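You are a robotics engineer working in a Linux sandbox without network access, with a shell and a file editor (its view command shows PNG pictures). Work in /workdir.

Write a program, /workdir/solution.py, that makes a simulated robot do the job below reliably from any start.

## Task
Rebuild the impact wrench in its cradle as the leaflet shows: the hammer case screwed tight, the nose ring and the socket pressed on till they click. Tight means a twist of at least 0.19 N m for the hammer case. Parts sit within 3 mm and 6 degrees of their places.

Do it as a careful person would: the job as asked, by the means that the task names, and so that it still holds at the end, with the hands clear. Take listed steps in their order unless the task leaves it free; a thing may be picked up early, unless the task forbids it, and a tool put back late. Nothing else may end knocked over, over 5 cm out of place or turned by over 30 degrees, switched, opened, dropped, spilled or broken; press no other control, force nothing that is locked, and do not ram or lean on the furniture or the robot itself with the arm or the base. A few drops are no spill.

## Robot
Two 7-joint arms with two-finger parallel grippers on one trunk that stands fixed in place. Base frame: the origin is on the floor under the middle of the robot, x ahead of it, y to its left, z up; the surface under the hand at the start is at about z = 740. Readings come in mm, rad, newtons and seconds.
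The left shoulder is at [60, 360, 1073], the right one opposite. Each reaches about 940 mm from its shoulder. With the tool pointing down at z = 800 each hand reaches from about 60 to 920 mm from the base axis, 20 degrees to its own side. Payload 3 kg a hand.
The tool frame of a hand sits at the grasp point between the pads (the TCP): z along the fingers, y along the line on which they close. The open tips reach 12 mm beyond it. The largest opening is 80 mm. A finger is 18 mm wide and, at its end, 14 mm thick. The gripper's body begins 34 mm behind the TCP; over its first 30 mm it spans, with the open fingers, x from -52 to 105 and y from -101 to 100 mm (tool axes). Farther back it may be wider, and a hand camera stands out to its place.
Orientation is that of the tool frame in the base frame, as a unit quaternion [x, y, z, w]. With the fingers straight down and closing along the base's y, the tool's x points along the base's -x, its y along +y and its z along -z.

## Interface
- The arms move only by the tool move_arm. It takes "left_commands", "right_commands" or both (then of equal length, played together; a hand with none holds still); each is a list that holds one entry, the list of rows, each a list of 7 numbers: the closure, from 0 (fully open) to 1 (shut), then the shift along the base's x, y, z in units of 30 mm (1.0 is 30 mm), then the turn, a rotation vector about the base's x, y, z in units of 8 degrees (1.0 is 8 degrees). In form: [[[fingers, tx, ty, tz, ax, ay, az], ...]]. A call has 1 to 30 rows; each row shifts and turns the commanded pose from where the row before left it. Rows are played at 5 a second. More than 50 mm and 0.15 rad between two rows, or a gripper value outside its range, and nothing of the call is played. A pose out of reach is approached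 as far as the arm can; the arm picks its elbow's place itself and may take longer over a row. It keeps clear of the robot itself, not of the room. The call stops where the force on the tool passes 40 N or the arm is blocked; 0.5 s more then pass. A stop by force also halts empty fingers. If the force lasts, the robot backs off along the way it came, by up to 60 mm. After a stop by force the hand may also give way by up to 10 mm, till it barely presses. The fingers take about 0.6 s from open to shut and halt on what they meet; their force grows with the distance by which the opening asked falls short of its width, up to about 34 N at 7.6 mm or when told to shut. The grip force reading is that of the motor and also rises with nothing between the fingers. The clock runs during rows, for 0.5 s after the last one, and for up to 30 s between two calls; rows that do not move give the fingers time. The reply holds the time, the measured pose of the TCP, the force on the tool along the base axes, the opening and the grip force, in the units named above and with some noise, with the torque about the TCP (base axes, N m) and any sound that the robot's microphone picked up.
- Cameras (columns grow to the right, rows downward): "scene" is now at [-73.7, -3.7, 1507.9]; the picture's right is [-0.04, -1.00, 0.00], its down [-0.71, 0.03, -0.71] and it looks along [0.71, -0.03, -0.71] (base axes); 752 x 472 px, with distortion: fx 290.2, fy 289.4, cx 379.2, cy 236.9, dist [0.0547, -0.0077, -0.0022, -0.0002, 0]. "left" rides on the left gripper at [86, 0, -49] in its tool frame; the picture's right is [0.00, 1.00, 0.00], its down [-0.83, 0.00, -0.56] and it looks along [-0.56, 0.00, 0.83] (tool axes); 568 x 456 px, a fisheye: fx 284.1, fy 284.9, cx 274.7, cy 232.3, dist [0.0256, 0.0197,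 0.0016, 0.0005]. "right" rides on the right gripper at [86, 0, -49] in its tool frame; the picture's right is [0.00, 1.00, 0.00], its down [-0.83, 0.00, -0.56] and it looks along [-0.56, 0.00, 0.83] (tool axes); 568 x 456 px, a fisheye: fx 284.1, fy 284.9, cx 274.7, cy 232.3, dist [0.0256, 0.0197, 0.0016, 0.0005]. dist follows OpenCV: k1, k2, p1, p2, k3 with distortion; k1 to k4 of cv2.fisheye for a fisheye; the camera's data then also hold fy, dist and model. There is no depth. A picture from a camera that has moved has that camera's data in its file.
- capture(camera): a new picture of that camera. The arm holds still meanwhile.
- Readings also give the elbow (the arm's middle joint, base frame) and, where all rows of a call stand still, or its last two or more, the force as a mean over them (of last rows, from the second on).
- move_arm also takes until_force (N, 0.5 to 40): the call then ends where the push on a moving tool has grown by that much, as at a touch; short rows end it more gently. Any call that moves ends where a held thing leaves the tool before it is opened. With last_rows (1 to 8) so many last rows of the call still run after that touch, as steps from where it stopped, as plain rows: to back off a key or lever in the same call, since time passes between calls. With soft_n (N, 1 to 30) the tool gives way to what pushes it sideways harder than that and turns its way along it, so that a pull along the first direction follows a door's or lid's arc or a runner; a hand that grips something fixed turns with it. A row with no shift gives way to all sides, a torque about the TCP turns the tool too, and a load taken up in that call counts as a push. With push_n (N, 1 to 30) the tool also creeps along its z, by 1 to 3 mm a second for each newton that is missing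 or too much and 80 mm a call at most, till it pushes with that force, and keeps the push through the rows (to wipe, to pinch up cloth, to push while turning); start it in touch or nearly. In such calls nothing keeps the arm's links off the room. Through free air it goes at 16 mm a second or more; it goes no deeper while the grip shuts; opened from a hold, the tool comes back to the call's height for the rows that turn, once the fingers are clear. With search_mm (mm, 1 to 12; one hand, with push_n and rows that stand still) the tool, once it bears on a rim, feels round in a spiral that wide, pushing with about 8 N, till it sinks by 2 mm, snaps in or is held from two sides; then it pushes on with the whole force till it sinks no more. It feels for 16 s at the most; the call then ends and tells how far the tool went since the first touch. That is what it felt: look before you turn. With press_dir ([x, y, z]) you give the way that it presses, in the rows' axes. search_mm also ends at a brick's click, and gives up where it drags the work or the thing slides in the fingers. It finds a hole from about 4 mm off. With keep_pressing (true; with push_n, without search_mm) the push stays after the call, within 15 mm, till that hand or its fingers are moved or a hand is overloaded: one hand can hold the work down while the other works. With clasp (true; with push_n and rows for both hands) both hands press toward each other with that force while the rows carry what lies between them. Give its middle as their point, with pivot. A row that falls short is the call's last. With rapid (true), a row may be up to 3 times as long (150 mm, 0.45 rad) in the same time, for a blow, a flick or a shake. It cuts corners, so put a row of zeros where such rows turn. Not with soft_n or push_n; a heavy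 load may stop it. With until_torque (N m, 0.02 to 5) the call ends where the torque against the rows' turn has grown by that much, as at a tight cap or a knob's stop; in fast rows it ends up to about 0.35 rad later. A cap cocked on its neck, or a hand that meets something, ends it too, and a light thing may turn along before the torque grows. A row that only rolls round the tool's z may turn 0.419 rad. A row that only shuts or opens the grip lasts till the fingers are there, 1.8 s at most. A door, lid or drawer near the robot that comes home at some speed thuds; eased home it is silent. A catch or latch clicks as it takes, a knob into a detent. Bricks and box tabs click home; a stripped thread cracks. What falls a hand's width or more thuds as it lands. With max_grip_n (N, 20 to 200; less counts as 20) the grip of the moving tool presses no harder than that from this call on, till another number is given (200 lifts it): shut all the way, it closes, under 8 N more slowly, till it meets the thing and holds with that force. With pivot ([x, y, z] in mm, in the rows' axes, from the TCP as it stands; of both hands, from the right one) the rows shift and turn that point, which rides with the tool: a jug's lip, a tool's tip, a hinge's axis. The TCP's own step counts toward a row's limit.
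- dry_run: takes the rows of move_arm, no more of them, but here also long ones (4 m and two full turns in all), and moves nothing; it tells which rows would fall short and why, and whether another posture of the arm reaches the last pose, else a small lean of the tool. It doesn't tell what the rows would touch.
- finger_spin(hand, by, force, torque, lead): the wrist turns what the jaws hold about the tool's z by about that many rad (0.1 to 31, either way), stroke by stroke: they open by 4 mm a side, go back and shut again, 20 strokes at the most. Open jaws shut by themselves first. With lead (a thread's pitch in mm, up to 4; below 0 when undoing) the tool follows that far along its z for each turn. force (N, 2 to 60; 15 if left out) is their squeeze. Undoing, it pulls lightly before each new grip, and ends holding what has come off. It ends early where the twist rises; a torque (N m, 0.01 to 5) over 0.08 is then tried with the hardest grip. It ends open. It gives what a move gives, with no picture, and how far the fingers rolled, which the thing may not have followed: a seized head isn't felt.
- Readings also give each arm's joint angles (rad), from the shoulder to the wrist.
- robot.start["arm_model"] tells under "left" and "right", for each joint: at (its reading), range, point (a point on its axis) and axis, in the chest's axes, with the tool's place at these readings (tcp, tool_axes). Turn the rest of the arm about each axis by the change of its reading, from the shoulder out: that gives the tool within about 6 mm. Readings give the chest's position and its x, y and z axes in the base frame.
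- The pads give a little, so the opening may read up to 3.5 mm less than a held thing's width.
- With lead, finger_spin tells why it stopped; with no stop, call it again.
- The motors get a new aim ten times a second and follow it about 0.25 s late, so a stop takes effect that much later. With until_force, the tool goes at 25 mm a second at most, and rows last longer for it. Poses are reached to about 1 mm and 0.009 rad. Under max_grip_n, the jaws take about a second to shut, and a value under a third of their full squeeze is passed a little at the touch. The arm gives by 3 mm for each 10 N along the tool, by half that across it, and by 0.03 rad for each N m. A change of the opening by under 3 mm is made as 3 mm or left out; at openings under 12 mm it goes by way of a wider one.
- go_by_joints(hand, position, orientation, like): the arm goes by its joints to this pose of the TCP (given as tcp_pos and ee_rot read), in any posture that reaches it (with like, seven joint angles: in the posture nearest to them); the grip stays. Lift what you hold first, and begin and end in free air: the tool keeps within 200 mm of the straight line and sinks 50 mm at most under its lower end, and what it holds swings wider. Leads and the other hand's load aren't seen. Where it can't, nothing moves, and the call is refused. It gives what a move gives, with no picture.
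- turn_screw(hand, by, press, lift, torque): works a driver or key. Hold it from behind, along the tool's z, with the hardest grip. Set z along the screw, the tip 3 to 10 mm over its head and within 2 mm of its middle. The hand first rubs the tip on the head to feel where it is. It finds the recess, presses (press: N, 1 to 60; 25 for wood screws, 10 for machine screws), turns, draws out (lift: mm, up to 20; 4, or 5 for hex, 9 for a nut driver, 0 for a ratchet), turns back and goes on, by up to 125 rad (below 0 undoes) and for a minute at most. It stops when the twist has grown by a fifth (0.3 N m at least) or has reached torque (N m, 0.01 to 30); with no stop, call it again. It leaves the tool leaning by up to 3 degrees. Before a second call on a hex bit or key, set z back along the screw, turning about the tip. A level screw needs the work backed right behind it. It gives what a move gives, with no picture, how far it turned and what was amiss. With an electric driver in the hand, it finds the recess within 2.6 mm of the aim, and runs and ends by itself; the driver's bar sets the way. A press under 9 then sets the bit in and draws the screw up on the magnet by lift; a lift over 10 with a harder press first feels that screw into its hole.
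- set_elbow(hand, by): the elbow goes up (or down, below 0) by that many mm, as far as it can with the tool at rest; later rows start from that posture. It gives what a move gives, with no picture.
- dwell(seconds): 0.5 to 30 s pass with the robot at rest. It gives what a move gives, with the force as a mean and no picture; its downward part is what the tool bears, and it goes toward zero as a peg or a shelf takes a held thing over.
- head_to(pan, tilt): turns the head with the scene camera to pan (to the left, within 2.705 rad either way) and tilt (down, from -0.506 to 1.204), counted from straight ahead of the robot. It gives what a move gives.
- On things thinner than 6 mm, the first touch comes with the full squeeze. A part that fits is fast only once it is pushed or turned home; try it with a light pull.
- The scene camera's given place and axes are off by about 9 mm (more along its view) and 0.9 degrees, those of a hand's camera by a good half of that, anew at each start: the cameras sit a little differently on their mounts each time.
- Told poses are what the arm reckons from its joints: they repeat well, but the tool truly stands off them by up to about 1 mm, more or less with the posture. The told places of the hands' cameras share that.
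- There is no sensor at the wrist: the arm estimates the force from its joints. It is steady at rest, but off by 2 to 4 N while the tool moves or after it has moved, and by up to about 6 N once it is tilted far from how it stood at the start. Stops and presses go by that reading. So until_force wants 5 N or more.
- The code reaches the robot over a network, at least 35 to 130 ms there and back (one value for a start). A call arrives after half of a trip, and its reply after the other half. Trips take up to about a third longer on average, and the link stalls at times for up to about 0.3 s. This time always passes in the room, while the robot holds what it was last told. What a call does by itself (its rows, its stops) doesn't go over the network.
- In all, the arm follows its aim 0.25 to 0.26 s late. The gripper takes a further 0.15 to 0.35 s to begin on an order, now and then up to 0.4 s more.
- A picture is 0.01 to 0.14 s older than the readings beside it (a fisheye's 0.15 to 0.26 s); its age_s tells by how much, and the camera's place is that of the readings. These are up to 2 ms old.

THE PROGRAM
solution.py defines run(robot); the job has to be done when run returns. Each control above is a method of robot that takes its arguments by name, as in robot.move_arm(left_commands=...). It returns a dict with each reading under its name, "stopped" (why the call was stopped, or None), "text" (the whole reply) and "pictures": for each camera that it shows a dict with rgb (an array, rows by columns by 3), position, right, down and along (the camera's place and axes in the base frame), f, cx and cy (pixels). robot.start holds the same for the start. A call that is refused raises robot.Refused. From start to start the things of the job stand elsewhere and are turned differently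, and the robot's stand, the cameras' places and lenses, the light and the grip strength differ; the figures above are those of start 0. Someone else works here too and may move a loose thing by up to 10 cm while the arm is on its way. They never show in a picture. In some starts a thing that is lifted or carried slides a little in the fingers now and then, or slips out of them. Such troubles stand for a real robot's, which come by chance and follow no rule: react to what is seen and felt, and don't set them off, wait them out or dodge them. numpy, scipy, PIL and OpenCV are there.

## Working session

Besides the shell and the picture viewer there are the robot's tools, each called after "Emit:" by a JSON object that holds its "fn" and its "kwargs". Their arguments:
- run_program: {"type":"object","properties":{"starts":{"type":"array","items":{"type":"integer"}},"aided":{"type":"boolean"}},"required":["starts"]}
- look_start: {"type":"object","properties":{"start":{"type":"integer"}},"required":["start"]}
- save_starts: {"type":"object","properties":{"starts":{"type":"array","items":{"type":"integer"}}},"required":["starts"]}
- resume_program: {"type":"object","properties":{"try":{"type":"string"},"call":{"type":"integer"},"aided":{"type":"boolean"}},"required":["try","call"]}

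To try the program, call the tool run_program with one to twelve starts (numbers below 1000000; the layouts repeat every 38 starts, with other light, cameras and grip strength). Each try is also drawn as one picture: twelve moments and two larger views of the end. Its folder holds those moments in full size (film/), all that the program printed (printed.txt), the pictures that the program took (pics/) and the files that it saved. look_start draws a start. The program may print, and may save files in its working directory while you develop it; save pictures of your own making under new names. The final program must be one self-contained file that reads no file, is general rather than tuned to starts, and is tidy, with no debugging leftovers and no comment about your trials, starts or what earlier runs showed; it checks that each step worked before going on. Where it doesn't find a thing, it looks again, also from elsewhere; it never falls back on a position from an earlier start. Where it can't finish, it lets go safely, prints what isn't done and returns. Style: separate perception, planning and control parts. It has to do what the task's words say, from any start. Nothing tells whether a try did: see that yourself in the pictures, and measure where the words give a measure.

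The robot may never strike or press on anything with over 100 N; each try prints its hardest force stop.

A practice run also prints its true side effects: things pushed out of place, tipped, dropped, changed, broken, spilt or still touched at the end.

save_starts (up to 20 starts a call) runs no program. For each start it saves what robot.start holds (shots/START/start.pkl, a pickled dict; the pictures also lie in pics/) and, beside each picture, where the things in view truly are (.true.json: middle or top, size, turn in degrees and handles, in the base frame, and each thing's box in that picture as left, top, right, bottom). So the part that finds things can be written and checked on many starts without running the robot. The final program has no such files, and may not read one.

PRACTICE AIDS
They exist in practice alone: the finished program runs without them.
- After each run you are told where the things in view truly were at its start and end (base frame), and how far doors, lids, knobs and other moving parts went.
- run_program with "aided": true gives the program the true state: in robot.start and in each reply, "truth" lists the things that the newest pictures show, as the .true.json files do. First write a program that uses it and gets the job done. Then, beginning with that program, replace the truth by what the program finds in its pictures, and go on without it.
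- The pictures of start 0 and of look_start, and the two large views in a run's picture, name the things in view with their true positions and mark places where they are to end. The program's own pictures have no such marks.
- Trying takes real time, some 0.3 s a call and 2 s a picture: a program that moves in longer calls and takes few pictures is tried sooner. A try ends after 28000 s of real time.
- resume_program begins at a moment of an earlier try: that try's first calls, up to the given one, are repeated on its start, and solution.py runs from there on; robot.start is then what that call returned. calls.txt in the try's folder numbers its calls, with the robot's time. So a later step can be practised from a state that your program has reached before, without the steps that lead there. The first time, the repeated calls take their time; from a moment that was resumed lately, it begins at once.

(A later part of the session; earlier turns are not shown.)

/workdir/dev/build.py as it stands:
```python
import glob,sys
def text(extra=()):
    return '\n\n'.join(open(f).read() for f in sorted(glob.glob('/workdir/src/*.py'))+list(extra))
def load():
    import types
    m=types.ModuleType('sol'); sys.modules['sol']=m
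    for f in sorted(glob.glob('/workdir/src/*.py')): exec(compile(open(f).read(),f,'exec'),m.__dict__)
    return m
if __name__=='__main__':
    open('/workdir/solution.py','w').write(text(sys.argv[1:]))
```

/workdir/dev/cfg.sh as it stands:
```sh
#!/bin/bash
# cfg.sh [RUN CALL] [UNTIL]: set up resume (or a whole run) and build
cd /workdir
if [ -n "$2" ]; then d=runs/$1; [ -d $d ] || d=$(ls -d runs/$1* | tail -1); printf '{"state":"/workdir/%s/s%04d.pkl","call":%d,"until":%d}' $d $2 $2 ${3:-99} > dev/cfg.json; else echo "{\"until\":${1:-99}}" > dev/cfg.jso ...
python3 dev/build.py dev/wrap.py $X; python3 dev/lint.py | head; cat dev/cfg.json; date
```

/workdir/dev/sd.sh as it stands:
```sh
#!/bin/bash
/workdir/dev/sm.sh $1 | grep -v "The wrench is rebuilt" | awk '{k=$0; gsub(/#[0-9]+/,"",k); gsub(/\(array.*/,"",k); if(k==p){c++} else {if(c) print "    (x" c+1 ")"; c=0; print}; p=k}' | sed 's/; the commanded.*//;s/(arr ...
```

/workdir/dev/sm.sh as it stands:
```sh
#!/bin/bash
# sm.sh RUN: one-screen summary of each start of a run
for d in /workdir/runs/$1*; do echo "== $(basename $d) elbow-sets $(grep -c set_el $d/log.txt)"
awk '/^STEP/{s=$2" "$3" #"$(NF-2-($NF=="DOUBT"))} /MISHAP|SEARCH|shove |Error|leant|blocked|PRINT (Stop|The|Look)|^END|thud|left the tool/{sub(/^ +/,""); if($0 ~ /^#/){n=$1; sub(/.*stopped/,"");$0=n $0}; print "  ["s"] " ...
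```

Emit:
{"fn": "run_program", "kwargs": {"starts": [129,130,131,132,133,134,135,136,137,138]}}

```text
start 129: the program ran to its end; ended at 1020 s after 393 calls; force stops 0; side effects: none; picture: runs/056_start129/film.png
truly, at the start (base frame, mm): copper wound stator middle [567.0, 376.0, 760.0], turned 141.0 degrees; magnet rotor middle [608.0, 179.0, 781.0], turned 12.0 degrees; bearing plate middle [571.0, 283.0, 751.0], turned 144.0 degrees; planet carrier middle [666.0, 300.0, 758.0], turned -92.0 degrees; brass planet gear middle [787.0, 329.0, 758.0], turned -93.0 degrees; brass planet gear middle [795.0, 288.0, 758.0], turned -93.0 degrees; brass planet gear middle [783.0, 251.0, 758.0], turned -93.0 degrees; ring gear middle [723.0, 162.0, 756.0], turned -99.0 degrees; cam shaft middle [694.0, 388.0, 765.0], turned -79.0 degrees; brass spring seat middle [621.0, -190.0, 761.0], turned -91.0 degrees; blue spring middle [775.0, -243.0, 760.0], turned -111.0 degrees; impact hammer middle [596.0, -371.0, 761.0], turned 77.0 degrees; winged anvil middle [716.0, -120.0, 749.0], turned -23.0 degrees; white thrust washer middle [687.0, -253.0, 758.0], turned -91.0 degrees; hammer case middle [837.0, -177.0, 774.0], turned 0.0 degrees; rubber nose ring middle [590.0, -291.0, 754.0], turned -133.0 degrees
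truly, at the end (base frame, mm): hammer case middle [666.0, 0.0, 852.0], turned -172.0 degrees; rubber nose ring middle [666.0, 0.0, 894.0], turned -139.0 degrees; black nut socket middle [666.0, 0.0, 920.0], turned -92.0 degrees; hammer parts board middle [690.0, -257.0, 751.0], turned -91.0 degrees; motor parts board middle [708.0, 263.0, 751.0], turned -93.0 degrees; stripped wrench body middle [734.0, 1.0, 805.0], turned -90.0 degrees; service cradle middle [740.0, 0.0, 767.0], turned -90.0 degrees; wrench leaflet middle [1020.0, -37.0, 873.0], turned -85.0 degrees
The wrench is rebuilt.

start 130: the program ran to its end; ended at 945 s after 369 calls; force stops 0; side effects: none; picture: runs/056_start130/film.png
truly, at the start (base frame, mm): copper wound stator middle [556.0, 182.0, 761.0], turned 144.0 degrees; magnet rotor middle [838.0, 216.0, 772.0], turned 121.0 degrees; bearing plate middle [625.0, 90.0, 751.0], turned 175.0 degrees; planet carrier middle [692.0, 340.0, 749.0], turned -4.0 degrees; brass planet gear middle [775.0, 285.0, 758.0], turned -90.0 degrees; brass planet gear middle [785.0, 245.0, 758.0], turned -90.0 degrees; brass planet gear middle [775.0, 207.0, 758.0], turned -90.0 degrees; ring gear middle [706.0, 276.0, 756.0], turned 74.0 degrees; cam shaft middle [640.0, 157.0, 774.0], turned -107.0 degrees; brass spring seat middle [630.0, -250.0, 761.0], turned -90.0 degrees; blue spring middle [566.0, -241.0, 756.0], turned -33.0 degrees; impact hammer middle [599.0, -391.0, 764.0], turned -25.0 degrees; winged anvil middle [540.0, -320.0, 749.0], turned 111.0 degrees; white thrust washer middle [697.0, -312.0, 758.0], turned -90.0 degrees; hammer case middle [784.0, -221.0, 778.0], turned -153.0 degrees; rubber nose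 ring middle [757.0, -337.0, 754.0], turned -18.0 degrees
truly, at the end (base frame, mm): hammer case middle [665.0, -50.0, 852.0], turned -135.0 degrees; rubber nose ring middle [665.0, -50.0, 894.0], turned -8.0 degrees; black nut socket middle [665.0, -50.0, 920.0], turned -90.0 degrees; hammer parts board middle [700.0, -315.0, 751.0], turned -90.0 degrees; motor parts board middle [700.0, 215.0, 751.0], turned -90.0 degrees; stripped wrench body middle [733.0, -50.0, 805.0], turned -90.0 degrees; service cradle middle [740.0, -50.0, 767.0], turned -90.0 degrees; wrench leaflet middle [1034.0, -30.0, 873.0], turned -92.0 degrees
The wrench is rebuilt.

start 131: the program ran to its end; ended at 964 s after 379 calls; force stops 0; side effects: none; picture: runs/056_start131/film.png
truly, at the start (base frame, mm): copper wound stator middle [687.0, 227.0, 765.0], turned -57.0 degrees; magnet rotor middle [589.0, 313.0, 781.0], turned -106.0 degrees; bearing plate middle [728.0, 141.0, 752.0], turned -105.0 degrees; planet carrier middle [723.0, 370.0, 756.0], turned -179.0 degrees; brass planet gear middle [780.0, 337.0, 758.0], turned -80.0 degrees; brass planet gear middle [797.0, 299.0, 758.0], turned -80.0 degrees; brass planet gear middle [794.0, 260.0, 758.0], turned -80.0 degrees; ring gear middle [621.0, 173.0, 756.0], turned 2.0 degrees; cam shaft middle [687.0, 162.0, 774.0], turned -179.0 degrees; brass spring seat middle [630.0, -200.0, 761.0], turned -90.0 degrees; blue spring middle [741.0, -144.0, 755.0], turned -101.0 degrees; impact hammer middle [552.0, -349.0, 759.0], turned 97.0 degrees; winged anvil middle [748.0, -230.0, 770.0], turned 168.0 degrees; white thrust washer middle [697.0, -262.0, 758.0], turned -90.0 degrees; hammer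 case middle [913.0, -209.0, 769.0], turned -2.0 degrees; rubber nose ring middle [775.0, -310.0, 754.0], turned -90.0 degrees
truly, at the end (base frame, mm): hammer case middle [665.0, 0.0, 852.0], turned 42.0 degrees; rubber nose ring middle [665.0, 0.0, 894.0], turned -79.0 degrees; black nut socket middle [665.0, 0.0, 920.0], turned -95.0 degrees; hammer parts board middle [700.0, -265.0, 751.0], turned -90.0 degrees; motor parts board middle [718.0, 255.0, 751.0], turned -80.0 degrees; stripped wrench body middle [734.0, 0.0, 805.0], turned -90.0 degrees; service cradle middle [740.0, 0.0, 767.0], turned -90.0 degrees; wrench leaflet middle [1026.0, -13.0, 873.0], turned -88.0 degrees
The wrench is rebuilt.

start 132: the program ran to its end; ended at 978 s after 381 calls; force stops 0; side effects: none; picture: runs/056_start132/film.png
truly, at the start (base frame, mm): copper wound stator middle [660.0, 132.0, 765.0], turned -168.0 degrees; magnet rotor middle [761.0, 320.0, 752.0], turned 7.0 degrees; bearing plate middle [658.0, 56.0, 755.0], turned 62.0 degrees; planet carrier middle [562.0, 45.0, 754.0], turned 43.0 degrees; brass planet gear middle [756.0, 243.0, 758.0], turned -84.0 degrees; brass planet gear middle [770.0, 205.0, 758.0], turned -84.0 degrees; brass planet gear middle [764.0, 166.0, 758.0], turned -84.0 degrees; ring gear middle [831.0, 111.0, 753.0], turned 30.0 degrees; cam shaft middle [663.0, 291.0, 769.0], turned 14.0 degrees; brass spring seat middle [630.0, -300.0, 761.0], turned -90.0 degrees; blue spring middle [835.0, -369.0, 756.0], turned 71.0 degrees; impact hammer middle [553.0, -520.0, 755.0], turned -53.0 degrees; winged anvil middle [579.0, -316.0, 770.0], turned 9.0 degrees; white thrust washer middle [697.0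, -362.0, 758.0], turned -90.0 degrees; hammer case middle [794.0, -277.0, 778.0], turned -87.0 degrees; rubber nose ring middle [550.0, -390.0, 745.0], turned 103.0 degrees
truly, at the end (base frame, mm): hammer case middle [666.0, -100.0, 852.0], turned -114.0 degrees; rubber nose ring middle [666.0, -100.0, 894.0], turned 148.0 degrees; black nut socket middle [666.0, -99.0, 920.0], turned -91.0 degrees; motor parts board middle [688.0, 166.0, 751.0], turned -84.0 degrees; hammer parts board middle [700.0, -365.0, 751.0], turned -90.0 degrees; stripped wrench body middle [734.0, -99.0, 805.0], turned -90.0 degrees; service cradle middle [740.0, -100.0, 767.0], turned -90.0 degrees; wrench leaflet middle [1021.0, -153.0, 873.0], turned -85.0 degrees
The wrench is rebuilt.

start 133: the program ran to its end; ended at 1147 s after 445 calls; force stops 0; side effects: none; picture: runs/056_start133/film.png
truly, at the start (base frame, mm): copper wound stator middle [627.0, 299.0, 765.0], turned -87.0 degrees; magnet rotor middle [652.0, 186.0, 781.0], turned -124.0 degrees; bearing plate middle [704.0, 138.0, 754.0], turned 129.0 degrees; planet carrier middle [580.0, 154.0, 758.0], turned 96.0 degrees; brass planet gear middle [767.0, 321.0, 758.0], turned -87.0 degrees; brass planet gear middle [779.0, 281.0, 758.0], turned -87.0 degrees; brass planet gear middle [771.0, 243.0, 758.0], turned -87.0 degrees; ring gear middle [778.0, 186.0, 756.0], turned -87.0 degrees; cam shaft middle [695.0, 278.0, 778.0], turned 82.0 degrees; brass spring seat middle [630.0, -200.0, 761.0], turned -90.0 degrees; blue spring middle [593.0, -137.0, 751.0], turned 124.0 degrees; impact hammer middle [604.0, -378.0, 762.0], turned 27.0 degrees; winged anvil middle [764.0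, -237.0, 770.0], turned -5.0 degrees; white thrust washer middle [697.0, -262.0, 758.0], turned -90.0 degrees; hammer case middle [788.0, -109.0, 769.0], turned 89.0 degrees; rubber nose ring middle [775.0, -310.0, 754.0], turned -90.0 degrees
truly, at the end (base frame, mm): hammer case middle [666.0, 0.0, 852.0], turned -7.0 degrees; rubber nose ring middle [666.0, 0.0, 894.0], turned -91.0 degrees; black nut socket middle [666.0, 0.0, 920.0], turned -99.0 degrees; motor parts board middle [695.0, 247.0, 751.0], turned -87.0 degrees; hammer parts board middle [700.0, -265.0, 751.0], turned -90.0 degrees; stripped wrench body middle [734.0, 1.0, 805.0], turned -90.0 degrees; service cradle middle [740.0, 0.0, 767.0], turned -90.0 degrees; wrench leaflet middle [1032.0, 82.0, 873.0], turned -78.0 degrees
The wrench is rebuilt.

start 134: the program ran to its end; ended at 910 s after 358 calls; force stops 0; side effects: none; picture: runs/056_start134/film.png
truly, at the start (base frame, mm): copper wound stator middle [566.0, 269.0, 762.0], turned -113.0 degrees; magnet rotor middle [765.0, 184.0, 781.0], turned 8.0 degrees; bearing plate middle [840.0, 180.0, 751.0], turned 124.0 degrees; planet carrier middle [618.0, 194.0, 758.0], turned -64.0 degrees; brass planet gear middle [775.0, 335.0, 758.0], turned -90.0 degrees; brass planet gear middle [785.0, 295.0, 758.0], turned -90.0 degrees; brass planet gear middle [775.0, 257.0, 758.0], turned -90.0 degrees; ring gear middle [572.0, 386.0, 751.0], turned -110.0 degrees; cam shaft middle [696.0, 382.0, 771.0], turned 93.0 degrees; brass spring seat middle [629.0, -186.0, 761.0], turned -91.0 degrees; blue spring middle [753.0, -170.0, 760.0], turned 141.0 degrees; impact hammer middle [641.0, -453.0, 755.0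], turned -149.0 degrees; winged anvil middle [844.0, -321.0, 761.0], turned -115.0 degrees; white thrust washer middle [695.0, -249.0, 758.0], turned -91.0 degrees; hammer case middle [837.0, -220.0, 776.0], turned -23.0 degrees; rubber nose ring middle [772.0, -298.0, 754.0], turned -91.0 degrees
truly, at the end (base frame, mm): hammer case middle [666.0, 0.0, 852.0], turned -73.0 degrees; rubber nose ring middle [666.0, 0.0, 894.0], turned -91.0 degrees; black nut socket middle [667.0, 0.0, 920.0], turned -92.0 degrees; hammer parts board middle [698.0, -252.0, 751.0], turned -91.0 degrees; motor parts board middle [700.0, 265.0, 751.0], turned -90.0 degrees; stripped wrench body middle [734.0, 1.0, 805.0], turned -90.0 degrees; service cradle middle [740.0, 0.0, 767.0], turned -90.0 degrees; wrench leaflet middle [1024.0, -25.0, 873.0], turned -90.0 degrees
The wrench is rebuilt.

start 135: the program ran to its end; ended at 1193 s after 489 calls; force stops 0; side effects: none; picture: runs/056_start135/film.png
truly, at the start (base frame, mm): copper wound stator middle [755.0, 144.0, 765.0], turned -64.0 degrees; magnet rotor middle [762.0, 265.0, 762.0], turned 7.0 degrees; bearing plate middle [845.0, 300.0, 752.0], turned -169.0 degrees; planet carrier middle [704.0, 366.0, 754.0], turned 66.0 degrees; brass planet gear middle [783.0, 317.0, 758.0], turned -88.0 degrees; brass planet gear middle [794.0, 277.0, 758.0], turned -88.0 degrees; brass planet gear middle [786.0, 239.0, 758.0], turned -88.0 degrees; ring gear middle [667.0, 197.0, 756.0], turned -20.0 degrees; cam shaft middle [565.0, 359.0, 765.0], turned 16.0 degrees; brass spring seat middle [630.0, -200.0, 761.0], turned -90.0 degrees; blue spring middle [578.0, -190.0, 760.0], turned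 -130.0 degrees; impact hammer middle [544.0, -351.0, 755.0], turned -29.0 degrees; winged anvil middle [735.0, -192.0, 770.0], turned -116.0 degrees; white thrust washer middle [697.0, -262.0, 758.0], turned -90.0 degrees; hammer case middle [911.0, -201.0, 769.0], turned -12.0 degrees; rubber nose ring middle [775.0, -310.0, 754.0], turned -90.0 degrees
truly, at the end (base frame, mm): hammer case middle [666.0, 0.0, 852.0], turned 60.0 degrees; rubber nose ring middle [666.0, 0.0, 894.0], turned -72.0 degrees; black nut socket middle [666.0, 0.0, 920.0], turned -2.0 degrees; motor parts board middle [709.0, 245.0, 751.0], turned -88.0 degrees; hammer parts board middle [700.0, -265.0, 751.0], turned -90.0 degrees; stripped wrench body middle [734.0, 1.0, 805.0], turned -90.0 degrees; service cradle middle [740.0, 0.0, 767.0], turned -90.0 degrees; wrench leaflet middle [1025.0, -49.0, 873.0], turned -86.0 degrees
The wrench is rebuilt.

start 136: the program ran to its end; ended at 1068 s after 439 calls; force stops 0; side effects: none; picture: runs/056_start136/film.png
truly, at the start (base frame, mm): copper wound stator middle [582.0, 208.0, 765.0], turned -50.0 degrees; magnet rotor middle [875.0, 220.0, 752.0], turned 96.0 degrees; bearing plate middle [644.0, 78.0, 755.0], turned -20.0 degrees; planet carrier middle [825.0, 282.0, 755.0], turned 161.0 degrees; brass planet gear middle [771.0, 243.0, 758.0], turned -85.0 degrees; brass planet gear middle [784.0, 204.0, 758.0], turned -85.0 degrees; brass planet gear middle [777.0, 165.0, 758.0], turned -85.0 degrees; ring gear middle [838.0, 88.0, 753.0], turned 142.0 degrees; cam shaft middle [718.0, 199.0, 778.0], turned -91.0 degrees; brass spring seat middle [630.0, -300.0, 761.0], turned -90.0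 degrees; blue spring middle [840.0, -360.0, 751.0], turned -32.0 degrees; impact hammer middle [608.0, -440.0, 764.0], turned 158.0 degrees; winged anvil middle [647.0, -240.0, 761.0], turned -57.0 degrees; white thrust washer middle [697.0, -362.0, 758.0], turned -90.0 degrees; hammer case middle [799.0, -290.0, 778.0], turned 99.0 degrees; rubber nose ring middle [775.0, -410.0, 754.0], turned -90.0 degrees
truly, at the end (base frame, mm): hammer case middle [666.0, -100.0, 852.0], turned -126.0 degrees; rubber nose ring middle [666.0, -100.0, 894.0], turned -73.0 degrees; black nut socket middle [666.0, -99.0, 920.0], turned -99.0 degrees; hammer parts board middle [700.0, -365.0, 751.0], turned -90.0 degrees; motor parts board middle [702.0, 167.0, 751.0], turned -85.0 degrees; stripped wrench body middle [734.0, -99.0, 805.0], turned -90.0 degrees; service cradle middle [740.0, -100.0, 767.0], turned -90.0 degrees; wrench leaflet middle [1032.0, -50.0, 873.0], turned -100.0 degrees
The wrench is rebuilt.

start 137: the program ran to its end; ended at 1096 s after 448 calls; force stops 0; side effects: none; picture: runs/056_start137/film.png
truly, at the start (base frame, mm): copper wound stator middle [838.0, 196.0, 762.0], turned 146.0 degrees; magnet rotor middle [748.0, 305.0, 781.0], turned 5.0 degrees; bearing plate middle [670.0, 146.0, 751.0], turned -83.0 degrees; planet carrier middle [630.0, 201.0, 758.0], turned 128.0 degrees; brass planet gear middle [772.0, 338.0, 758.0], turned -88.0 degrees; brass planet gear middle [783.0, 299.0, 758.0], turned -88.0 degrees; brass planet gear middle [774.0, 260.0, 758.0], turned -88.0 degrees; ring gear middle [556.0, 346.0, 752.0], turned -166.0 degrees; cam shaft middle [750.0, 206.0, 774.0], turned -21.0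 degrees; brass spring seat middle [630.0, -200.0, 761.0], turned -90.0 degrees; blue spring middle [555.0, -181.0, 751.0], turned 138.0 degrees; impact hammer middle [639.0, -350.0, 764.0], turned -176.0 degrees; winged anvil middle [847.0, -180.0, 766.0], turned -114.0 degrees; white thrust washer middle [697.0, -262.0, 758.0], turned -90.0 degrees; hammer case middle [755.0, -173.0, 778.0], turned -75.0 degrees; rubber nose ring middle [775.0, -310.0, 754.0], turned -90.0 degrees
truly, at the end (base frame, mm): hammer case middle [666.0, 0.0, 852.0], turned -123.0 degrees; rubber nose ring middle [666.0, 0.0, 894.0], turned -75.0 degrees; black nut socket middle [667.0, 0.0, 920.0], turned 91.0 degrees; hammer parts board middle [700.0, -265.0, 751.0], turned -90.0 degrees; motor parts board middle [699.0, 266.0, 751.0], turned -88.0 degrees; stripped wrench body middle [734.0, 0.0, 805.0], turned -90.0 degrees; service cradle middle [740.0, 0.0, 767.0], turned -90.0 degrees; wrench leaflet middle [1029.0, 6.0, 873.0], turned -84.0 degrees
The wrench is rebuilt.

start 138: the program ran to its end; ended at 1006 s after 395 calls; force stops 0; side effects: none; picture: runs/056_start138/film.png
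truly, at the start (base frame, mm): copper wound stator middle [836.0, 377.0, 761.0], turned -61.0 degrees; magnet rotor middle [766.0, 170.0, 781.0], turned -2.0 degrees; bearing plate middle [566.0, 254.0, 752.0], turned -137.0 degrees; planet carrier middle [618.0, 154.0, 757.0], turned 78.0 degrees; brass planet gear middle [775.0, 335.0, 758.0], turned -90.0 degrees; brass planet gear middle [785.0, 295.0, 758.0], turned -90.0 degrees; brass planet gear middle [775.0, 257.0, 758.0], turned -90.0 degrees; ring gear middle [698.0, 156.0, 754.0], turned -121.0 degrees; cam shaft middle [840.0, 301.0, 770.0], turned -177.0 degrees; brass spring seat middle [630.0, -200.0, 761.0], turned -90.0 degrees; blue spring middle [699.0, -169.0, 760.0], turned -51.0 degrees; impact hammer middle [650.0, -433.0, 755.0], turned -165.0 degrees; winged anvil middle [586.0, -126.0, 749.0], turned -37.0 degrees; white thrust washer middle [697.0, -262.0, 758.0], turned -90.0 degrees; hammer case middle [886.0, -148.0, 769.0], turned 24.0 degrees; rubber nose ring middle [772.0, -287.0, 754.0], turned 98.0 degrees
truly, at the end (base frame, mm): hammer case middle [666.0, 0.0, 852.0], turned 88.0 degrees; rubber nose ring middle [666.0, 0.0, 894.0], turned 110.0 degrees; black nut socket middle [666.0, 1.0, 920.0], turned 173.0 degrees; hammer parts board middle [700.0, -265.0, 751.0], turned -90.0 degrees; motor parts board middle [700.0, 265.0, 751.0], turned -90.0 degrees; stripped wrench body middle [734.0, 0.0, 805.0], turned -90.0 degrees; service cradle middle [740.0, 0.0, 767.0], turned -90.0 degrees; wrench leaflet middle [1040.0, 22.0, 873.0], turned -98.0 degrees
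The wrench is rebuilt.
```

```bash
cd /workdir && dev/sd.sh 056 2>&1 | cut -c1-170 | grep -v "END call" | head -60; dev/cfg.sh | grep -v attr
```

```text
== 056_start129 elbow-sets 0
== 056_start130 elbow-sets 0
== 056_start131 elbow-sets 0
== 056_start132 elbow-sets 0
== 056_start133 elbow-sets 0
  [0 stator #30] #41 in row 6 (left hand): the held thing left the tool
  [0 stator #30] MISHAP the fingers do not hold the stator
  [0 stator #42] SEARCH left ['stator']
  [2 bearing #100] #109 in row 7 (left hand): the held thing left the tool
  [2 bearing #100] MISHAP the fingers do not hold the bearing plate
  [2 bearing #114] SEARCH left ['bearing plate']
== 056_start134 elbow-sets 0
== 056_start135 elbow-sets 0
  [2 bearing #81] MISHAP the bearing plate has moved
  [2 bearing #94] SEARCH left ['bearing plate']
  [2 bearing #118] MISHAP the fingers met something on their way to the bearing plate
  [10 spring #282] #291 in row 4 (right hand): the held thing left the tool
  [10 spring #282] MISHAP the fingers do not hold the spring
  [10 spring #292] SEARCH right ['spring']
== 056_start136 elbow-sets 0
  [7 ring #185] MISHAP the ring gear has moved
  [7 ring #195] SEARCH left ['ring gear']
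== 056_start137 elbow-sets 0
  [0 stator #30] #40 in row 6 (left hand): the held thing left the tool
  [0 stator #30] MISHAP the fingers do not hold the stator
  [0 stator #41] SEARCH left ['stator']
  [8 cam #207] #216 in row 8 (left hand): the held thing left the tool
  [8 cam #207] MISHAP the fingers do not hold the cam shaft
  [8 cam #217] SEARCH left ['cam shaft']
== 056_start138 elbow-sets 0
{"until":99}
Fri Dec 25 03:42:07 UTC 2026
```

Emit:
{"fn": "run_program", "kwargs": {"starts": [139,140,141,142,143,144,145,146,147,148]}}

```text
start 139: the program ran to its end; ended at 1176 s after 464 calls; force stops 0; side effects: none; picture: runs/057_start139/film.png
truly, at the start (base frame, mm): copper wound stator middle [556.0, 293.0, 756.0], turned 80.0 degrees; magnet rotor middle [620.0, 337.0, 772.0], turned -95.0 degrees; bearing plate middle [635.0, 137.0, 755.0], turned -68.0 degrees; planet carrier middle [600.0, 99.0, 756.0], turned 13.0 degrees; brass planet gear middle [795.0, 271.0, 758.0], turned -93.0 degrees; brass planet gear middle [803.0, 231.0, 758.0], turned -93.0 degrees; brass planet gear middle [791.0, 194.0, 758.0], turned -93.0 degrees; ring gear middle [666.0, 233.0, 756.0], turned 159.0 degrees; cam shaft middle [667.0, 106.0, 774.0], turned 42.0 degrees; brass spring seat middle [630.0, -250.0, 761.0], turned -90.0 degrees; blue spring middle [625.0, -192.0, 751.0], turned -167.0 degrees; impact hammer middle [615.0, -386.0, 764.0], turned -40.0 degrees; winged anvil middle [704.0, -225.0, 770.0], turned -179.0 degrees; white thrust washer middle [697.0, -312.0, 758.0], turned -90.0 degrees; hammer case middle [861.0, -188.0, 769.0], turned -114.0 degrees; rubber nose ring middle [775.0, -360.0, 754.0], turned -90.0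 degrees
truly, at the end (base frame, mm): hammer case middle [666.0, -50.0, 852.0], turned -15.0 degrees; rubber nose ring middle [666.0, -50.0, 894.0], turned -77.0 degrees; black nut socket middle [666.0, -50.0, 920.0], turned -3.0 degrees; hammer parts board middle [700.0, -315.0, 751.0], turned -90.0 degrees; motor parts board middle [717.0, 205.0, 751.0], turned -93.0 degrees; stripped wrench body middle [734.0, -50.0, 805.0], turned -90.0 degrees; service cradle middle [740.0, -50.0, 767.0], turned -90.0 degrees; wrench leaflet middle [1019.0, -28.0, 873.0], turned -94.0 degrees
The wrench is rebuilt.

start 140: the program ran to its end; ended at 1277 s after 522 calls; force stops 0; side effects: none; picture: runs/057_start140/film.png
truly, at the start (base frame, mm): copper wound stator middle [572.0, 161.0, 761.0], turned -66.0 degrees; magnet rotor middle [881.0, 293.0, 753.0], turned 91.0 degrees; bearing plate middle [656.0, 382.0, 752.0], turned -62.0 degrees; planet carrier middle [568.0, 372.0, 755.0], turned 120.0 degrees; brass planet gear middle [775.0, 335.0, 758.0], turned -90.0 degrees; brass planet gear middle [785.0, 295.0, 758.0], turned -90.0 degrees; brass planet gear middle [775.0, 257.0, 758.0], turned -90.0 degrees; ring gear middle [840.0, 362.0, 752.0], turned 90.0 degrees; cam shaft middle [842.0, 187.0, 770.0], turned 93.0 degrees; brass spring seat middle [630.0, -200.0, 761.0], turned -90.0 degrees; blue spring middle [741.0, -143.0, 751.0], turned -18.0 degrees; impact hammer middle [597.0, -341.0, 764.0], turned -63.0 degrees; winged anvil middle [697.0, -200.0, 770.0], turned -90.0 degrees; white thrust washer middle [697.0, -262.0, 758.0], turned -90.0 degrees; hammer case middle [895.0, -157.0, 769.0], turned 18.0 degrees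; rubber nose ring middle [794.0, -290.0, 754.0], turned -66.0 degrees
truly, at the end (base frame, mm): hammer case middle [666.0, 0.0, 852.0], turned 52.0 degrees; rubber nose ring middle [666.0, 0.0, 894.0], turned -68.0 degrees; black nut socket middle [667.0, 0.0, 920.0], turned -5.0 degrees; hammer parts board middle [700.0, -265.0, 751.0], turned -90.0 degrees; motor parts board middle [700.0, 265.0, 751.0], turned -90.0 degrees; stripped wrench body middle [734.0, 1.0, 805.0], turned -90.0 degrees; service cradle middle [740.0, 0.0, 767.0], turned -90.0 degrees; wrench leaflet middle [1019.0, 42.0, 873.0], turned -88.0 degrees
The wrench is rebuilt.

start 141: the program ran to its end; ended at 1127 s after 450 calls; force stops 1, the hardest at 40 N; side effects: none; picture: runs/057_start141/film.png
truly, at the start (base frame, mm): copper wound stator middle [584.0, 288.0, 765.0], turned 93.0 degrees; magnet rotor middle [528.0, 396.0, 752.0], turned 88.0 degrees; bearing plate middle [627.0, 206.0, 755.0], turned -9.0 degrees; planet carrier middle [763.0, 241.0, 758.0], turned -178.0 degrees; brass planet gear middle [766.0, 375.0, 758.0], turned -87.0 degrees; brass planet gear middle [778.0, 336.0, 758.0], turned -87.0 degrees; brass planet gear middle [770.0, 297.0, 758.0], turned -87.0 degrees; ring gear middle [837.0, 261.0, 752.0], turned -91.0 degrees; cam shaft middle [831.0, 380.0, 770.0], turned 167.0 degrees; brass spring seat middle [681.0, -132.0, 761.0], turned -100.0 degrees; blue spring middle [616.0, -97.0, 755.0], turned 105.0 degrees; impact hammer middle [598.0, -290.0, 760.0], turned -74.0 degrees; winged anvil middle [590.0, -147.0, 749.0], turned -79.0 degrees; white thrust washer middle [736.0, -205.0, 758.0], turned -100.0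 degrees; hammer case middle [822.0, -141.0, 778.0], turned 79.0 degrees; rubber nose ring middle [806.0, -254.0, 754.0], turned -128.0 degrees
truly, at the end (base frame, mm): hammer case middle [666.0, 50.0, 852.0], turned -122.0 degrees; rubber nose ring middle [666.0, 50.0, 894.0], turned -159.0 degrees; black nut socket middle [666.0, 50.0, 920.0], turned 1.0 degrees; motor parts board middle [695.0, 300.0, 751.0], turned -87.0 degrees; hammer parts board middle [738.0, -208.0, 751.0], turned -100.0 degrees; stripped wrench body middle [734.0, 51.0, 805.0], turned -90.0 degrees; service cradle middle [740.0, 50.0, 767.0], turned -90.0 degrees; wrench leaflet middle [1035.0, 44.0, 873.0], turned -98.0 degrees
The wrench is rebuilt.

start 142: the program ran to its end; ended at 1388 s after 543 calls; force stops 0; side effects: none; picture: runs/057_start142/film.png
truly, at the start (base frame, mm): copper wound stator middle [734.0, 246.0, 765.0], turned -62.0 degrees; magnet rotor middle [556.0, 351.0, 772.0], turned 90.0 degrees; bearing plate middle [601.0, 215.0, 755.0], turned 27.0 degrees; planet carrier middle [705.0, 347.0, 762.0], turned -22.0 degrees; brass planet gear middle [775.0, 385.0, 758.0], turned -90.0 degrees; brass planet gear middle [785.0, 345.0, 758.0], turned -90.0 degrees; brass planet gear middle [775.0, 307.0, 758.0], turned -90.0 degrees; ring gear middle [842.0, 297.0, 752.0], turned 60.0 degrees; cam shaft middle [623.0, 260.0, 774.0], turned -150.0 degrees; brass spring seat middle [630.0, -150.0, 761.0], turned -90.0 degrees; blue spring middle [687.0, -99.0, 755.0], turned 66.0 degrees; impact hammer middle [576.0, -330.0, 760.0], turned -34.0 degrees; winged anvil middle [697.0, -150.0, 770.0], turned -90.0 degrees; white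 thrust washer middle [697.0, -212.0, 758.0], turned -90.0 degrees; hammer case middle [806.0, -128.0, 778.0], turned 118.0 degrees; rubber nose ring middle [807.0, -248.0, 754.0], turned 14.0 degrees
truly, at the end (base frame, mm): hammer case middle [666.0, 50.0, 852.0], turned -94.0 degrees; rubber nose ring middle [666.0, 50.0, 894.0], turned 14.0 degrees; black nut socket middle [666.0, 50.0, 921.0], turned -90.0 degrees; hammer parts board middle [701.0, -215.0, 751.0], turned -90.0 degrees; motor parts board middle [700.0, 315.0, 751.0], turned -90.0 degrees; stripped wrench body middle [734.0, 50.0, 805.0], turned -90.0 degrees; service cradle middle [740.0, 50.0, 767.0], turned -90.0 degrees; wrench leaflet middle [1031.0, -4.0, 873.0], turned -104.0 degrees
The wrench is rebuilt.

start 143: the program ran to its end; ended at 1081 s after 433 calls; force stops 0; side effects: none; picture: runs/057_start143/film.png
truly, at the start (base frame, mm): copper wound stator middle [595.0, 314.0, 765.0], turned 93.0 degrees; magnet rotor middle [558.0, 150.0, 772.0], turned -13.0 degrees; bearing plate middle [676.0, 229.0, 755.0], turned -12.0 degrees; planet carrier middle [561.0, 224.0, 756.0], turned 29.0 degrees; brass planet gear middle [772.0, 329.0, 758.0], turned -92.0 degrees; brass planet gear middle [781.0, 289.0, 758.0], turned -92.0 degrees; brass planet gear middle [769.0, 251.0, 758.0], turned -92.0 degrees; ring gear middle [772.0, 194.0, 756.0], turned -92.0 degrees; cam shaft middle [645.0, 388.0, 765.0], turned 20.0 degrees; brass spring seat middle [630.0, -200.0, 761.0], turned -90.0 degrees; blue spring middle [799.0, -145.0, 755.0], turned -161.0 degrees; impact hammer middle [618.0, -319.0, 764.0], turned 56.0 degrees; winged anvil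 middle [546.0, -191.0, 749.0], turned 82.0 degrees; white thrust washer middle [697.0, -262.0, 758.0], turned -90.0 degrees; hammer case middle [775.0, -215.0, 796.0], turned -90.0 degrees; rubber nose ring middle [775.0, -310.0, 754.0], turned -90.0 degrees
truly, at the end (base frame, mm): hammer case middle [666.0, 0.0, 852.0], turned -86.0 degrees; rubber nose ring middle [666.0, 0.0, 894.0], turned -74.0 degrees; black nut socket middle [666.0, 0.0, 920.0], turned -92.0 degrees; motor parts board middle [694.0, 262.0, 751.0], turned -92.0 degrees; hammer parts board middle [700.0, -265.0, 751.0], turned -90.0 degrees; stripped wrench body middle [734.0, 1.0, 805.0], turned -90.0 degrees; service cradle middle [740.0, 0.0, 767.0], turned -90.0 degrees; wrench leaflet middle [1029.0, -39.0, 873.0], turned -76.0 degrees
The wrench is rebuilt.

start 144: the program ran to its end; ended at 1520 s after 598 calls; force stops 0; side effects: none; picture: runs/057_start144/film.png
truly, at the start (base frame, mm): copper wound stator middle [560.0, 231.0, 761.0], turned -41.0 degrees; magnet rotor middle [749.0, 234.0, 762.0], turned 14.0 degrees; bearing plate middle [601.0, 113.0, 755.0], turned 64.0 degrees; planet carrier middle [592.0, 339.0, 754.0], turned 75.0 degrees; brass planet gear middle [775.0, 285.0, 758.0], turned -90.0 degrees; brass planet gear middle [785.0, 245.0, 758.0], turned -90.0 degrees; brass planet gear middle [776.0, 207.0, 758.0], turned -90.0 degrees; ring gear middle [787.0, 114.0, 756.0], turned 71.0 degrees; cam shaft middle [660.0, 142.0, 774.0], turned -151.0 degrees; brass spring seat middle [630.0, -250.0, 761.0], turned -90.0 degrees; blue spring middle [744.0, -192.0, 751.0], turned -28.0 degrees; impact hammer middle [660.0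, -496.0, 755.0], turned -118.0 degrees; winged anvil middle [842.0, -421.0, 761.0], turned 2.0 degrees; white thrust washer middle [697.0, -312.0, 758.0], turned -90.0 degrees; hammer case middle [877.0, -173.0, 769.0], turned -113.0 degrees; rubber nose ring middle [775.0, -360.0, 754.0], turned -90.0 degrees
truly, at the end (base frame, mm): hammer case middle [666.0, -50.0, 852.0], turned -124.0 degrees; rubber nose ring middle [666.0, -50.0, 894.0], turned -82.0 degrees; black nut socket middle [666.0, -50.0, 920.0], turned 87.0 degrees; motor parts board middle [700.0, 215.0, 751.0], turned -90.0 degrees; stripped wrench body middle [734.0, -50.0, 805.0], turned -90.0 degrees; hammer parts board middle [702.0, -384.0, 751.0], turned -97.0 degrees; service cradle middle [740.0, -50.0, 767.0], turned -90.0 degrees; wrench leaflet middle [1030.0, -119.0, 873.0], turned -93.0 degrees
The wrench is rebuilt.

start 145: the program ran to its end; ended at 1004 s after 403 calls; force stops 0; side effects: none; picture: runs/057_start145/film.png
truly, at the start (base frame, mm): copper wound stator middle [675.0, 149.0, 762.0], turned 100.0 degrees; magnet rotor middle [669.0, 224.0, 781.0], turned 105.0 degrees; bearing plate middle [564.0, 278.0, 746.0], turned 49.0 degrees; planet carrier middle [683.0, 296.0, 758.0], turned 109.0 degrees; brass planet gear middle [809.0, 330.0, 758.0], turned -92.0 degrees; brass planet gear middle [818.0, 289.0, 758.0], turned -92.0 degrees; brass planet gear middle [806.0, 252.0, 758.0], turned -92.0 degrees; ring gear middle [843.0, 381.0, 752.0], turned -71.0 degrees; cam shaft middle [585.0, 152.0, 765.0], turned -108.0 degrees; brass spring seat middle [636.0, -188.0, 761.0], turned -93.0 degrees; blue spring middle [832.0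, -381.0, 751.0], turned 73.0 degrees; impact hammer middle [593.0, -344.0, 764.0], turned 116.0 degrees; winged anvil middle [703.0, -191.0, 770.0], turned -93.0 degrees; white thrust washer middle [700.0, -253.0, 758.0], turned -93.0 degrees; hammer case middle [779.0, -168.0, 778.0], turned -102.0 degrees; rubber nose ring middle [785.0, -296.0, 754.0], turned 128.0 degrees
truly, at the end (base frame, mm): hammer case middle [665.0, 1.0, 852.0], turned -114.0 degrees; rubber nose ring middle [665.0, 1.0, 894.0], turned 132.0 degrees; black nut socket middle [666.0, 1.0, 920.0], turned -96.0 degrees; hammer parts board middle [703.0, -256.0, 751.0], turned -93.0 degrees; motor parts board middle [731.0, 263.0, 751.0], turned -92.0 degrees; stripped wrench body middle [734.0, 1.0, 805.0], turned -90.0 degrees; service cradle middle [740.0, 0.0, 767.0], turned -90.0 degrees; wrench leaflet middle [1021.0, -8.0, 873.0], turned -90.0 degrees
The wrench is rebuilt.

start 146: the program ran to its end; ended at 1034 s after 437 calls; force stops 0; side effects: none; picture: runs/057_start146/film.png
truly, at the start (base frame, mm): copper wound stator middle [604.0, 288.0, 765.0], turned 175.0 degrees; magnet rotor middle [540.0, 235.0, 752.0], turned -91.0 degrees; bearing plate middle [645.0, 213.0, 755.0], turned 87.0 degrees; planet carrier middle [832.0, 309.0, 756.0], turned 178.0 degrees; brass planet gear middle [775.0, 335.0, 758.0], turned -90.0 degrees; brass planet gear middle [785.0, 295.0, 758.0], turned -90.0 degrees; brass planet gear middle [775.0, 257.0, 758.0], turned -90.0 degrees; ring gear middle [677.0, 391.0, 751.0], turned 2.0 degrees; cam shaft middle [578.0, 148.0, 771.0], turned 5.0 degrees; brass spring seat middle [630.0, -200.0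, 761.0], turned -90.0 degrees; blue spring middle [651.0, -141.0, 751.0], turned 125.0 degrees; impact hammer middle [564.0, -320.0, 761.0], turned 109.0 degrees; winged anvil middle [762.0, -219.0, 770.0], turned -84.0 degrees; white thrust washer middle [697.0, -262.0, 758.0], turned -90.0 degrees; hammer case middle [839.0, -205.0, 776.0], turned 8.0 degrees; rubber nose ring middle [793.0, -310.0, 754.0], turned -62.0 degrees
truly, at the end (base frame, mm): hammer case middle [665.0, 0.0, 852.0], turned 101.0 degrees; rubber nose ring middle [665.0, 0.0, 894.0], turned -62.0 degrees; black nut socket middle [665.0, 0.0, 920.0], turned 177.0 degrees; motor parts board middle [700.0, 265.0, 751.0], turned -90.0 degrees; hammer parts board middle [700.0, -265.0, 751.0], turned -90.0 degrees; stripped wrench body middle [733.0, 0.0, 805.0], turned -90.0 degrees; service cradle middle [740.0, 0.0, 767.0], turned -90.0 degrees; wrench leaflet middle [1025.0, -46.0, 873.0], turned -86.0 degrees
The wrench is rebuilt.

start 147: the program ran to its end; ended at 1420 s after 596 calls; force stops 0; side effects: none; picture: runs/057_start147/film.png
truly, at the start (base frame, mm): copper wound stator middle [631.0, 354.0, 765.0], turned -156.0 degrees; magnet rotor middle [870.0, 264.0, 752.0], turned 87.0 degrees; bearing plate middle [709.0, 142.0, 751.0], turned 87.0 degrees; planet carrier middle [605.0, 168.0, 758.0], turned 50.0 degrees; brass planet gear middle [775.0, 335.0, 758.0], turned -90.0 degrees; brass planet gear middle [785.0, 295.0, 758.0], turned -90.0 degrees; brass planet gear middle [775.0, 257.0, 758.0], turned -90.0 degrees; ring gear middle [821.0, 182.0, 756.0], turned -8.0 degrees; cam shaft middle [720.0, 297.0, 774.0], turned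 -123.0 degrees; brass spring seat middle [630.0, -200.0, 761.0], turned -90.0 degrees; blue spring middle [592.0, -253.0, 760.0], turned 165.0 degrees; impact hammer middle [599.0, -346.0, 764.0], turned -29.0 degrees; winged anvil middle [789.0, -199.0, 770.0], turned -89.0 degrees; white thrust washer middle [697.0, -262.0, 758.0], turned -90.0 degrees; hammer case middle [705.0, -105.0, 769.0], turned 90.0 degrees; rubber nose ring middle [775.0, -290.0, 754.0], turned 32.0 degrees
truly, at the end (base frame, mm): hammer case middle [666.0, 0.0, 852.0], turned 107.0 degrees; rubber nose ring middle [666.0, 0.0, 894.0], turned 42.0 degrees; black nut socket middle [666.0, 1.0, 920.0], turned 171.0 degrees; motor parts board middle [699.0, 264.0, 751.0], turned -90.0 degrees; hammer parts board middle [700.0, -265.0, 751.0], turned -90.0 degrees; stripped wrench body middle [734.0, 0.0, 805.0], turned -90.0 degrees; service cradle middle [740.0, 0.0, 767.0], turned -90.0 degrees; wrench leaflet middle [1036.0, -93.0, 873.0], turned -76.0 degrees
The wrench is rebuilt.

start 148: the program ran to its end; ended at 1036 s after 403 calls; force stops 0; side effects: none; picture: runs/057_start148/film.png
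truly, at the start (base frame, mm): copper wound stator middle [775.0, 140.0, 765.0], turned -89.0 degrees; magnet rotor middle [617.0, 130.0, 762.0], turned 173.0 degrees; bearing plate middle [840.0, 337.0, 746.0], turned 128.0 degrees; planet carrier middle [695.0, 262.0, 766.0], turned -85.0 degrees; brass planet gear middle [764.0, 278.0, 758.0], turned -85.0 degrees; brass planet gear middle [777.0, 239.0, 758.0], turned -85.0 degrees; brass planet gear middle [771.0, 200.0, 758.0], turned -85.0 degrees; ring gear middle [832.0, 223.0, 752.0], turned 77.0 degrees; cam shaft middle [651.0, 326.0, 769.0], turned 50.0 degrees; brass spring seat middle [636.0, -252.0, 761.0], turned -87.0 degrees; blue spring middle [593.0, -333.0, 760.0], turned 55.0 degrees; impact hammer middle [584.0, -432.0, 760.0], turned -32.0 degrees; winged anvil middle [688.0, -173.0, 749.0], turned 19.0 degrees; white thrust washer middle [706.0, -310.0, 758.0], turned -87.0 degrees; hammer case middle [792.0, -226.0, 778.0], turned -113.0 degrees; rubber nose ring middle [787.0, -353.0, 754.0], turned -87.0 degrees
truly, at the end (base frame, mm): hammer case middle [666.0, -50.0, 852.0], turned -174.0 degrees; rubber nose ring middle [666.0, -50.0, 894.0], turned -88.0 degrees; black nut socket middle [667.0, -50.0, 920.0], turned -82.0 degrees; motor parts board middle [696.0, 202.0, 751.0], turned -85.0 degrees; hammer parts board middle [709.0, -313.0, 751.0], turned -87.0 degrees; stripped wrench body middle [734.0, -49.0, 805.0], turned -90.0 degrees; service cradle middle [740.0, -50.0, 767.0], turned -90.0 degrees; wrench leaflet middle [1024.0, -20.0, 873.0], turned -99.0 degrees
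The wrench is rebuilt.
```

```bash
cd /workdir && dev/sd.sh 057 2>&1 | cut -c1-150 | grep -v "END call" | head -90; tail -42 runs/057_start142/log.txt | grep -v "reg \|^ [a-z]" | cut -c1-180
```

```text
== 057_start139 elbow-sets 0
  [5 planet #120] #130 in row 6 (left hand): the held thing left the tool
  [5 planet #120] MISHAP the fingers do not hold the planet gear
  [6 planet #149] SEARCH left ['planet gear']
  [16 socket #393] #406 in row 6 (right hand): the held thing left the tool
  [16 socket #393] MISHAP the fingers do not hold the socket
  [16 socket #407] SEARCH right ['socket']
== 057_start140 elbow-sets 0
  [0 stator #30] #47 in row 3 (left hand): the held thing left the tool
  [7 ring #172] MISHAP the ring gear has moved
  [7 ring #182] SEARCH left ['ring gear']
  [11 hammer #279] #288 in row 4 (right hand): the held thing left the tool
  [11 hammer #279] MISHAP the fingers do not hold the hammer
  [11 hammer #289] SEARCH right ['hammer']
  [16 socket #441] #457 in row 4 (right hand): the held thing left the tool
  [16 socket #441] MISHAP the fingers do not hold the socket
  [16 socket #458] SEARCH right ['socket']
== 057_start141 elbow-sets 0
  [15 nose #338] MISHAP the fingers do not hold the nose ring
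  [16 socket #367] #384 in row 7 (right hand): the held thing left the tool
  [16 socket #367] MISHAP the fingers do not hold the socket
  [16 socket #385] SEARCH right ['socket']
  [16 socket #409] MISHAP the robot refused a call (it found no way there; nothing moved)
== 057_start142 elbow-sets 0
  [4 planet #100] #110 in row 14 (left hand): the held thing left the tool
  [4 planet #100] MISHAP the fingers do not hold the planet gear
  [6 planet #152] SEARCH left ['planet gear']
  [6 planet #176] #185 in row 3 (left hand): the held thing left the tool
  [6 planet #176] MISHAP the fingers do not hold the planet gear
  [6 planet #190] shove None
  [6 planet #190] MISHAP the planet gear cannot be taken as it lies
  [6 planet #198] SEARCH left []
  [6 planet #222] shove None
  [6 planet #222] MISHAP the planet gear cannot be taken as it lies
  [6 planet #232] shove None
  [6 planet #232] MISHAP the planet gear cannot be taken as it lies
  [6 planet #241] shove None
  [6 planet #241] MISHAP the planet gear cannot be taken as it lies
  [6 planet #250] shove None
  [6 planet #250] MISHAP the planet gear cannot be taken as it lies
  [6 planet #259] shove None
  [6 planet #259] MISHAP the planet gear cannot be taken as it lies
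  [6 planet #268] shove None
  [6 planet #268] MISHAP the planet gear cannot be taken as it lies
  [6 planet #277] shove None
  [6 planet #277] MISHAP the planet gear cannot be taken as it lies
  [6 planet #286] shove None
  [6 planet #286] MISHAP the planet gear cannot be taken as it lies
  [6 planet #300] SEARCH left ['planet gear']
== 057_start143 elbow-sets 0
  [0 stator #30] #47 in row 3 (left hand): the held thing left the tool
  [3 planet #87] SEARCH left ['planet carrier']
  [12 anvil #272] #281 in row 3 (right hand): the held thing left the tool
  [12 anvil #272] MISHAP the fingers do not hold the anvil
  [12 anvil #282] SEARCH right ['anvil']
== 057_start144 elbow-sets 0
  [14 hammer #321] #331 (right hand): the held thing left the tool
  [14 hammer #321] MISHAP the fingers do not hold the hammer case
  [14 hammer #332] SEARCH right ['hammer case']
  [15 nose #407] SEARCH right ['nose ring']
  [16 socket #469] #482 in row 5 (right hand): the held thing left the tool
  [16 socket #469] MISHAP the fingers do not hold the socket
  [16 socket #483] SEARCH right ['socket']
  [16 socket #539] SEARCH right []
== 057_start145 elbow-sets 0
  [10 spring #210] MISHAP the fingers do not hold the spring
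  [10 spring #223] SEARCH right ['spring']
== 057_start146 elbow-sets 0
  [14 hammer #319] SEARCH right ['hammer case']
== 057_start147 elbow-sets 0
  [0 stator #30] #40 in row 6 (left hand): the held thing left the tool
  [0 stator #30] MISHAP the fingers do not hold the stator
  [0 stator #41] SEARCH left ['stator']
  [1 rotor #94] MISHAP the rotor does not go into its place
  [14 hammer #396] #405 in row 8 (right hand): the held thing left the tool
  [14 hammer #396] MISHAP the fingers do not hold the hammer case
  [14 hammer #406] SEARCH right ['hammer case']
  [16 socket #512] #525 in row 2 (right hand): the held thing left the tool
  [16 socket #512] MISHAP the fingers do not hold the socket
  [16 socket #526] SEARCH right ['socket']
== 057_start148 elbow-sets 0
   #527 move_a l10  [ 604.6  110.7 1012. ] F[ 1.5 -1.1  1.6] w79.7 E329,1367 q1.2,1.0  
   #531 move_a l2  [ 605.2  170.4 1011.8] F[ 1.4 -2.   1.3] w79.7 E344,1370 q1.2,1.1  
   #532 move_a l10  [654.9 216.6 890.5] F[ 0.8 -1.2  1.6] w79.7 E322,1322 q0.9,0.9  
  held socket [ 607.17   51.9  1001.68] t26.1@-90 y-46.5 s0.66
     slid [-1.08  0.02  0.24] [-0.13  0.73  1.77]
  square socket [ 607.17   51.9  1001.68] t26.1@-90 y-46.5 s0.66
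  square [0.58 0.4 ]
   #533 move_a r25  [666.5  49.2 957.4] F[ 2.2 -0.2 -1.6] w27.9 E-312,1281 q0.2,0.6  
  held socket [666.78  50.49 930.72] t0.8@132 y88.4 s0.76
     slid [ 0.38 -0.07 -0.11] [ 0.06  0.49 -0.94]
   #536 move_a r5  [666.4  49.6 945.3] F[ 3.1 -1.2 -2.3] w27.9 E-312,1276 q0.2,0.6  
   #537 move_a r17 {'until_force': 6} [666.2  48.9 934.8] F[ 2.9 -1.1 -4.8] w27.9 E-312,1272 q0.2,0.6 stopped in row 13 (right hand): touch 
   #538 move_a r26 {'push_n': 8, 'press_dir': [-0.0, -0.0, -1.0]} [666.5  48.8 928.3] F[ 0.4 -2.1  7.1] w27.9 E-312,1269 q0.2,0.6  {'heard': 'snap'}
   #539 move_a r4  [666.5  48.8 928.6] F[ 3.4 -0.7 -1.1] w32.8 E-312,1269 q0.2,0.6  
   #540 move_a r10  [666.3  24.  965.6] F[ 0.9 -0.9 -3.4] w32.8 E-327,1292 q0.2,0.6  
  seated socket [665.77  51.63 901.85] t0.3@-160 y87.8 s0.58
     off [-0.43  0.06  0.06]
PRINT The wrench is rebuilt.
   #543 move_a r12  [ 656.2 -116.5  890.2] F[ 1.9 -2.5 -1. ] w79.9 E-404,1290 q0.3,0.6  
END call 543 t=1267s cpu=210 rss=321
stack 
```

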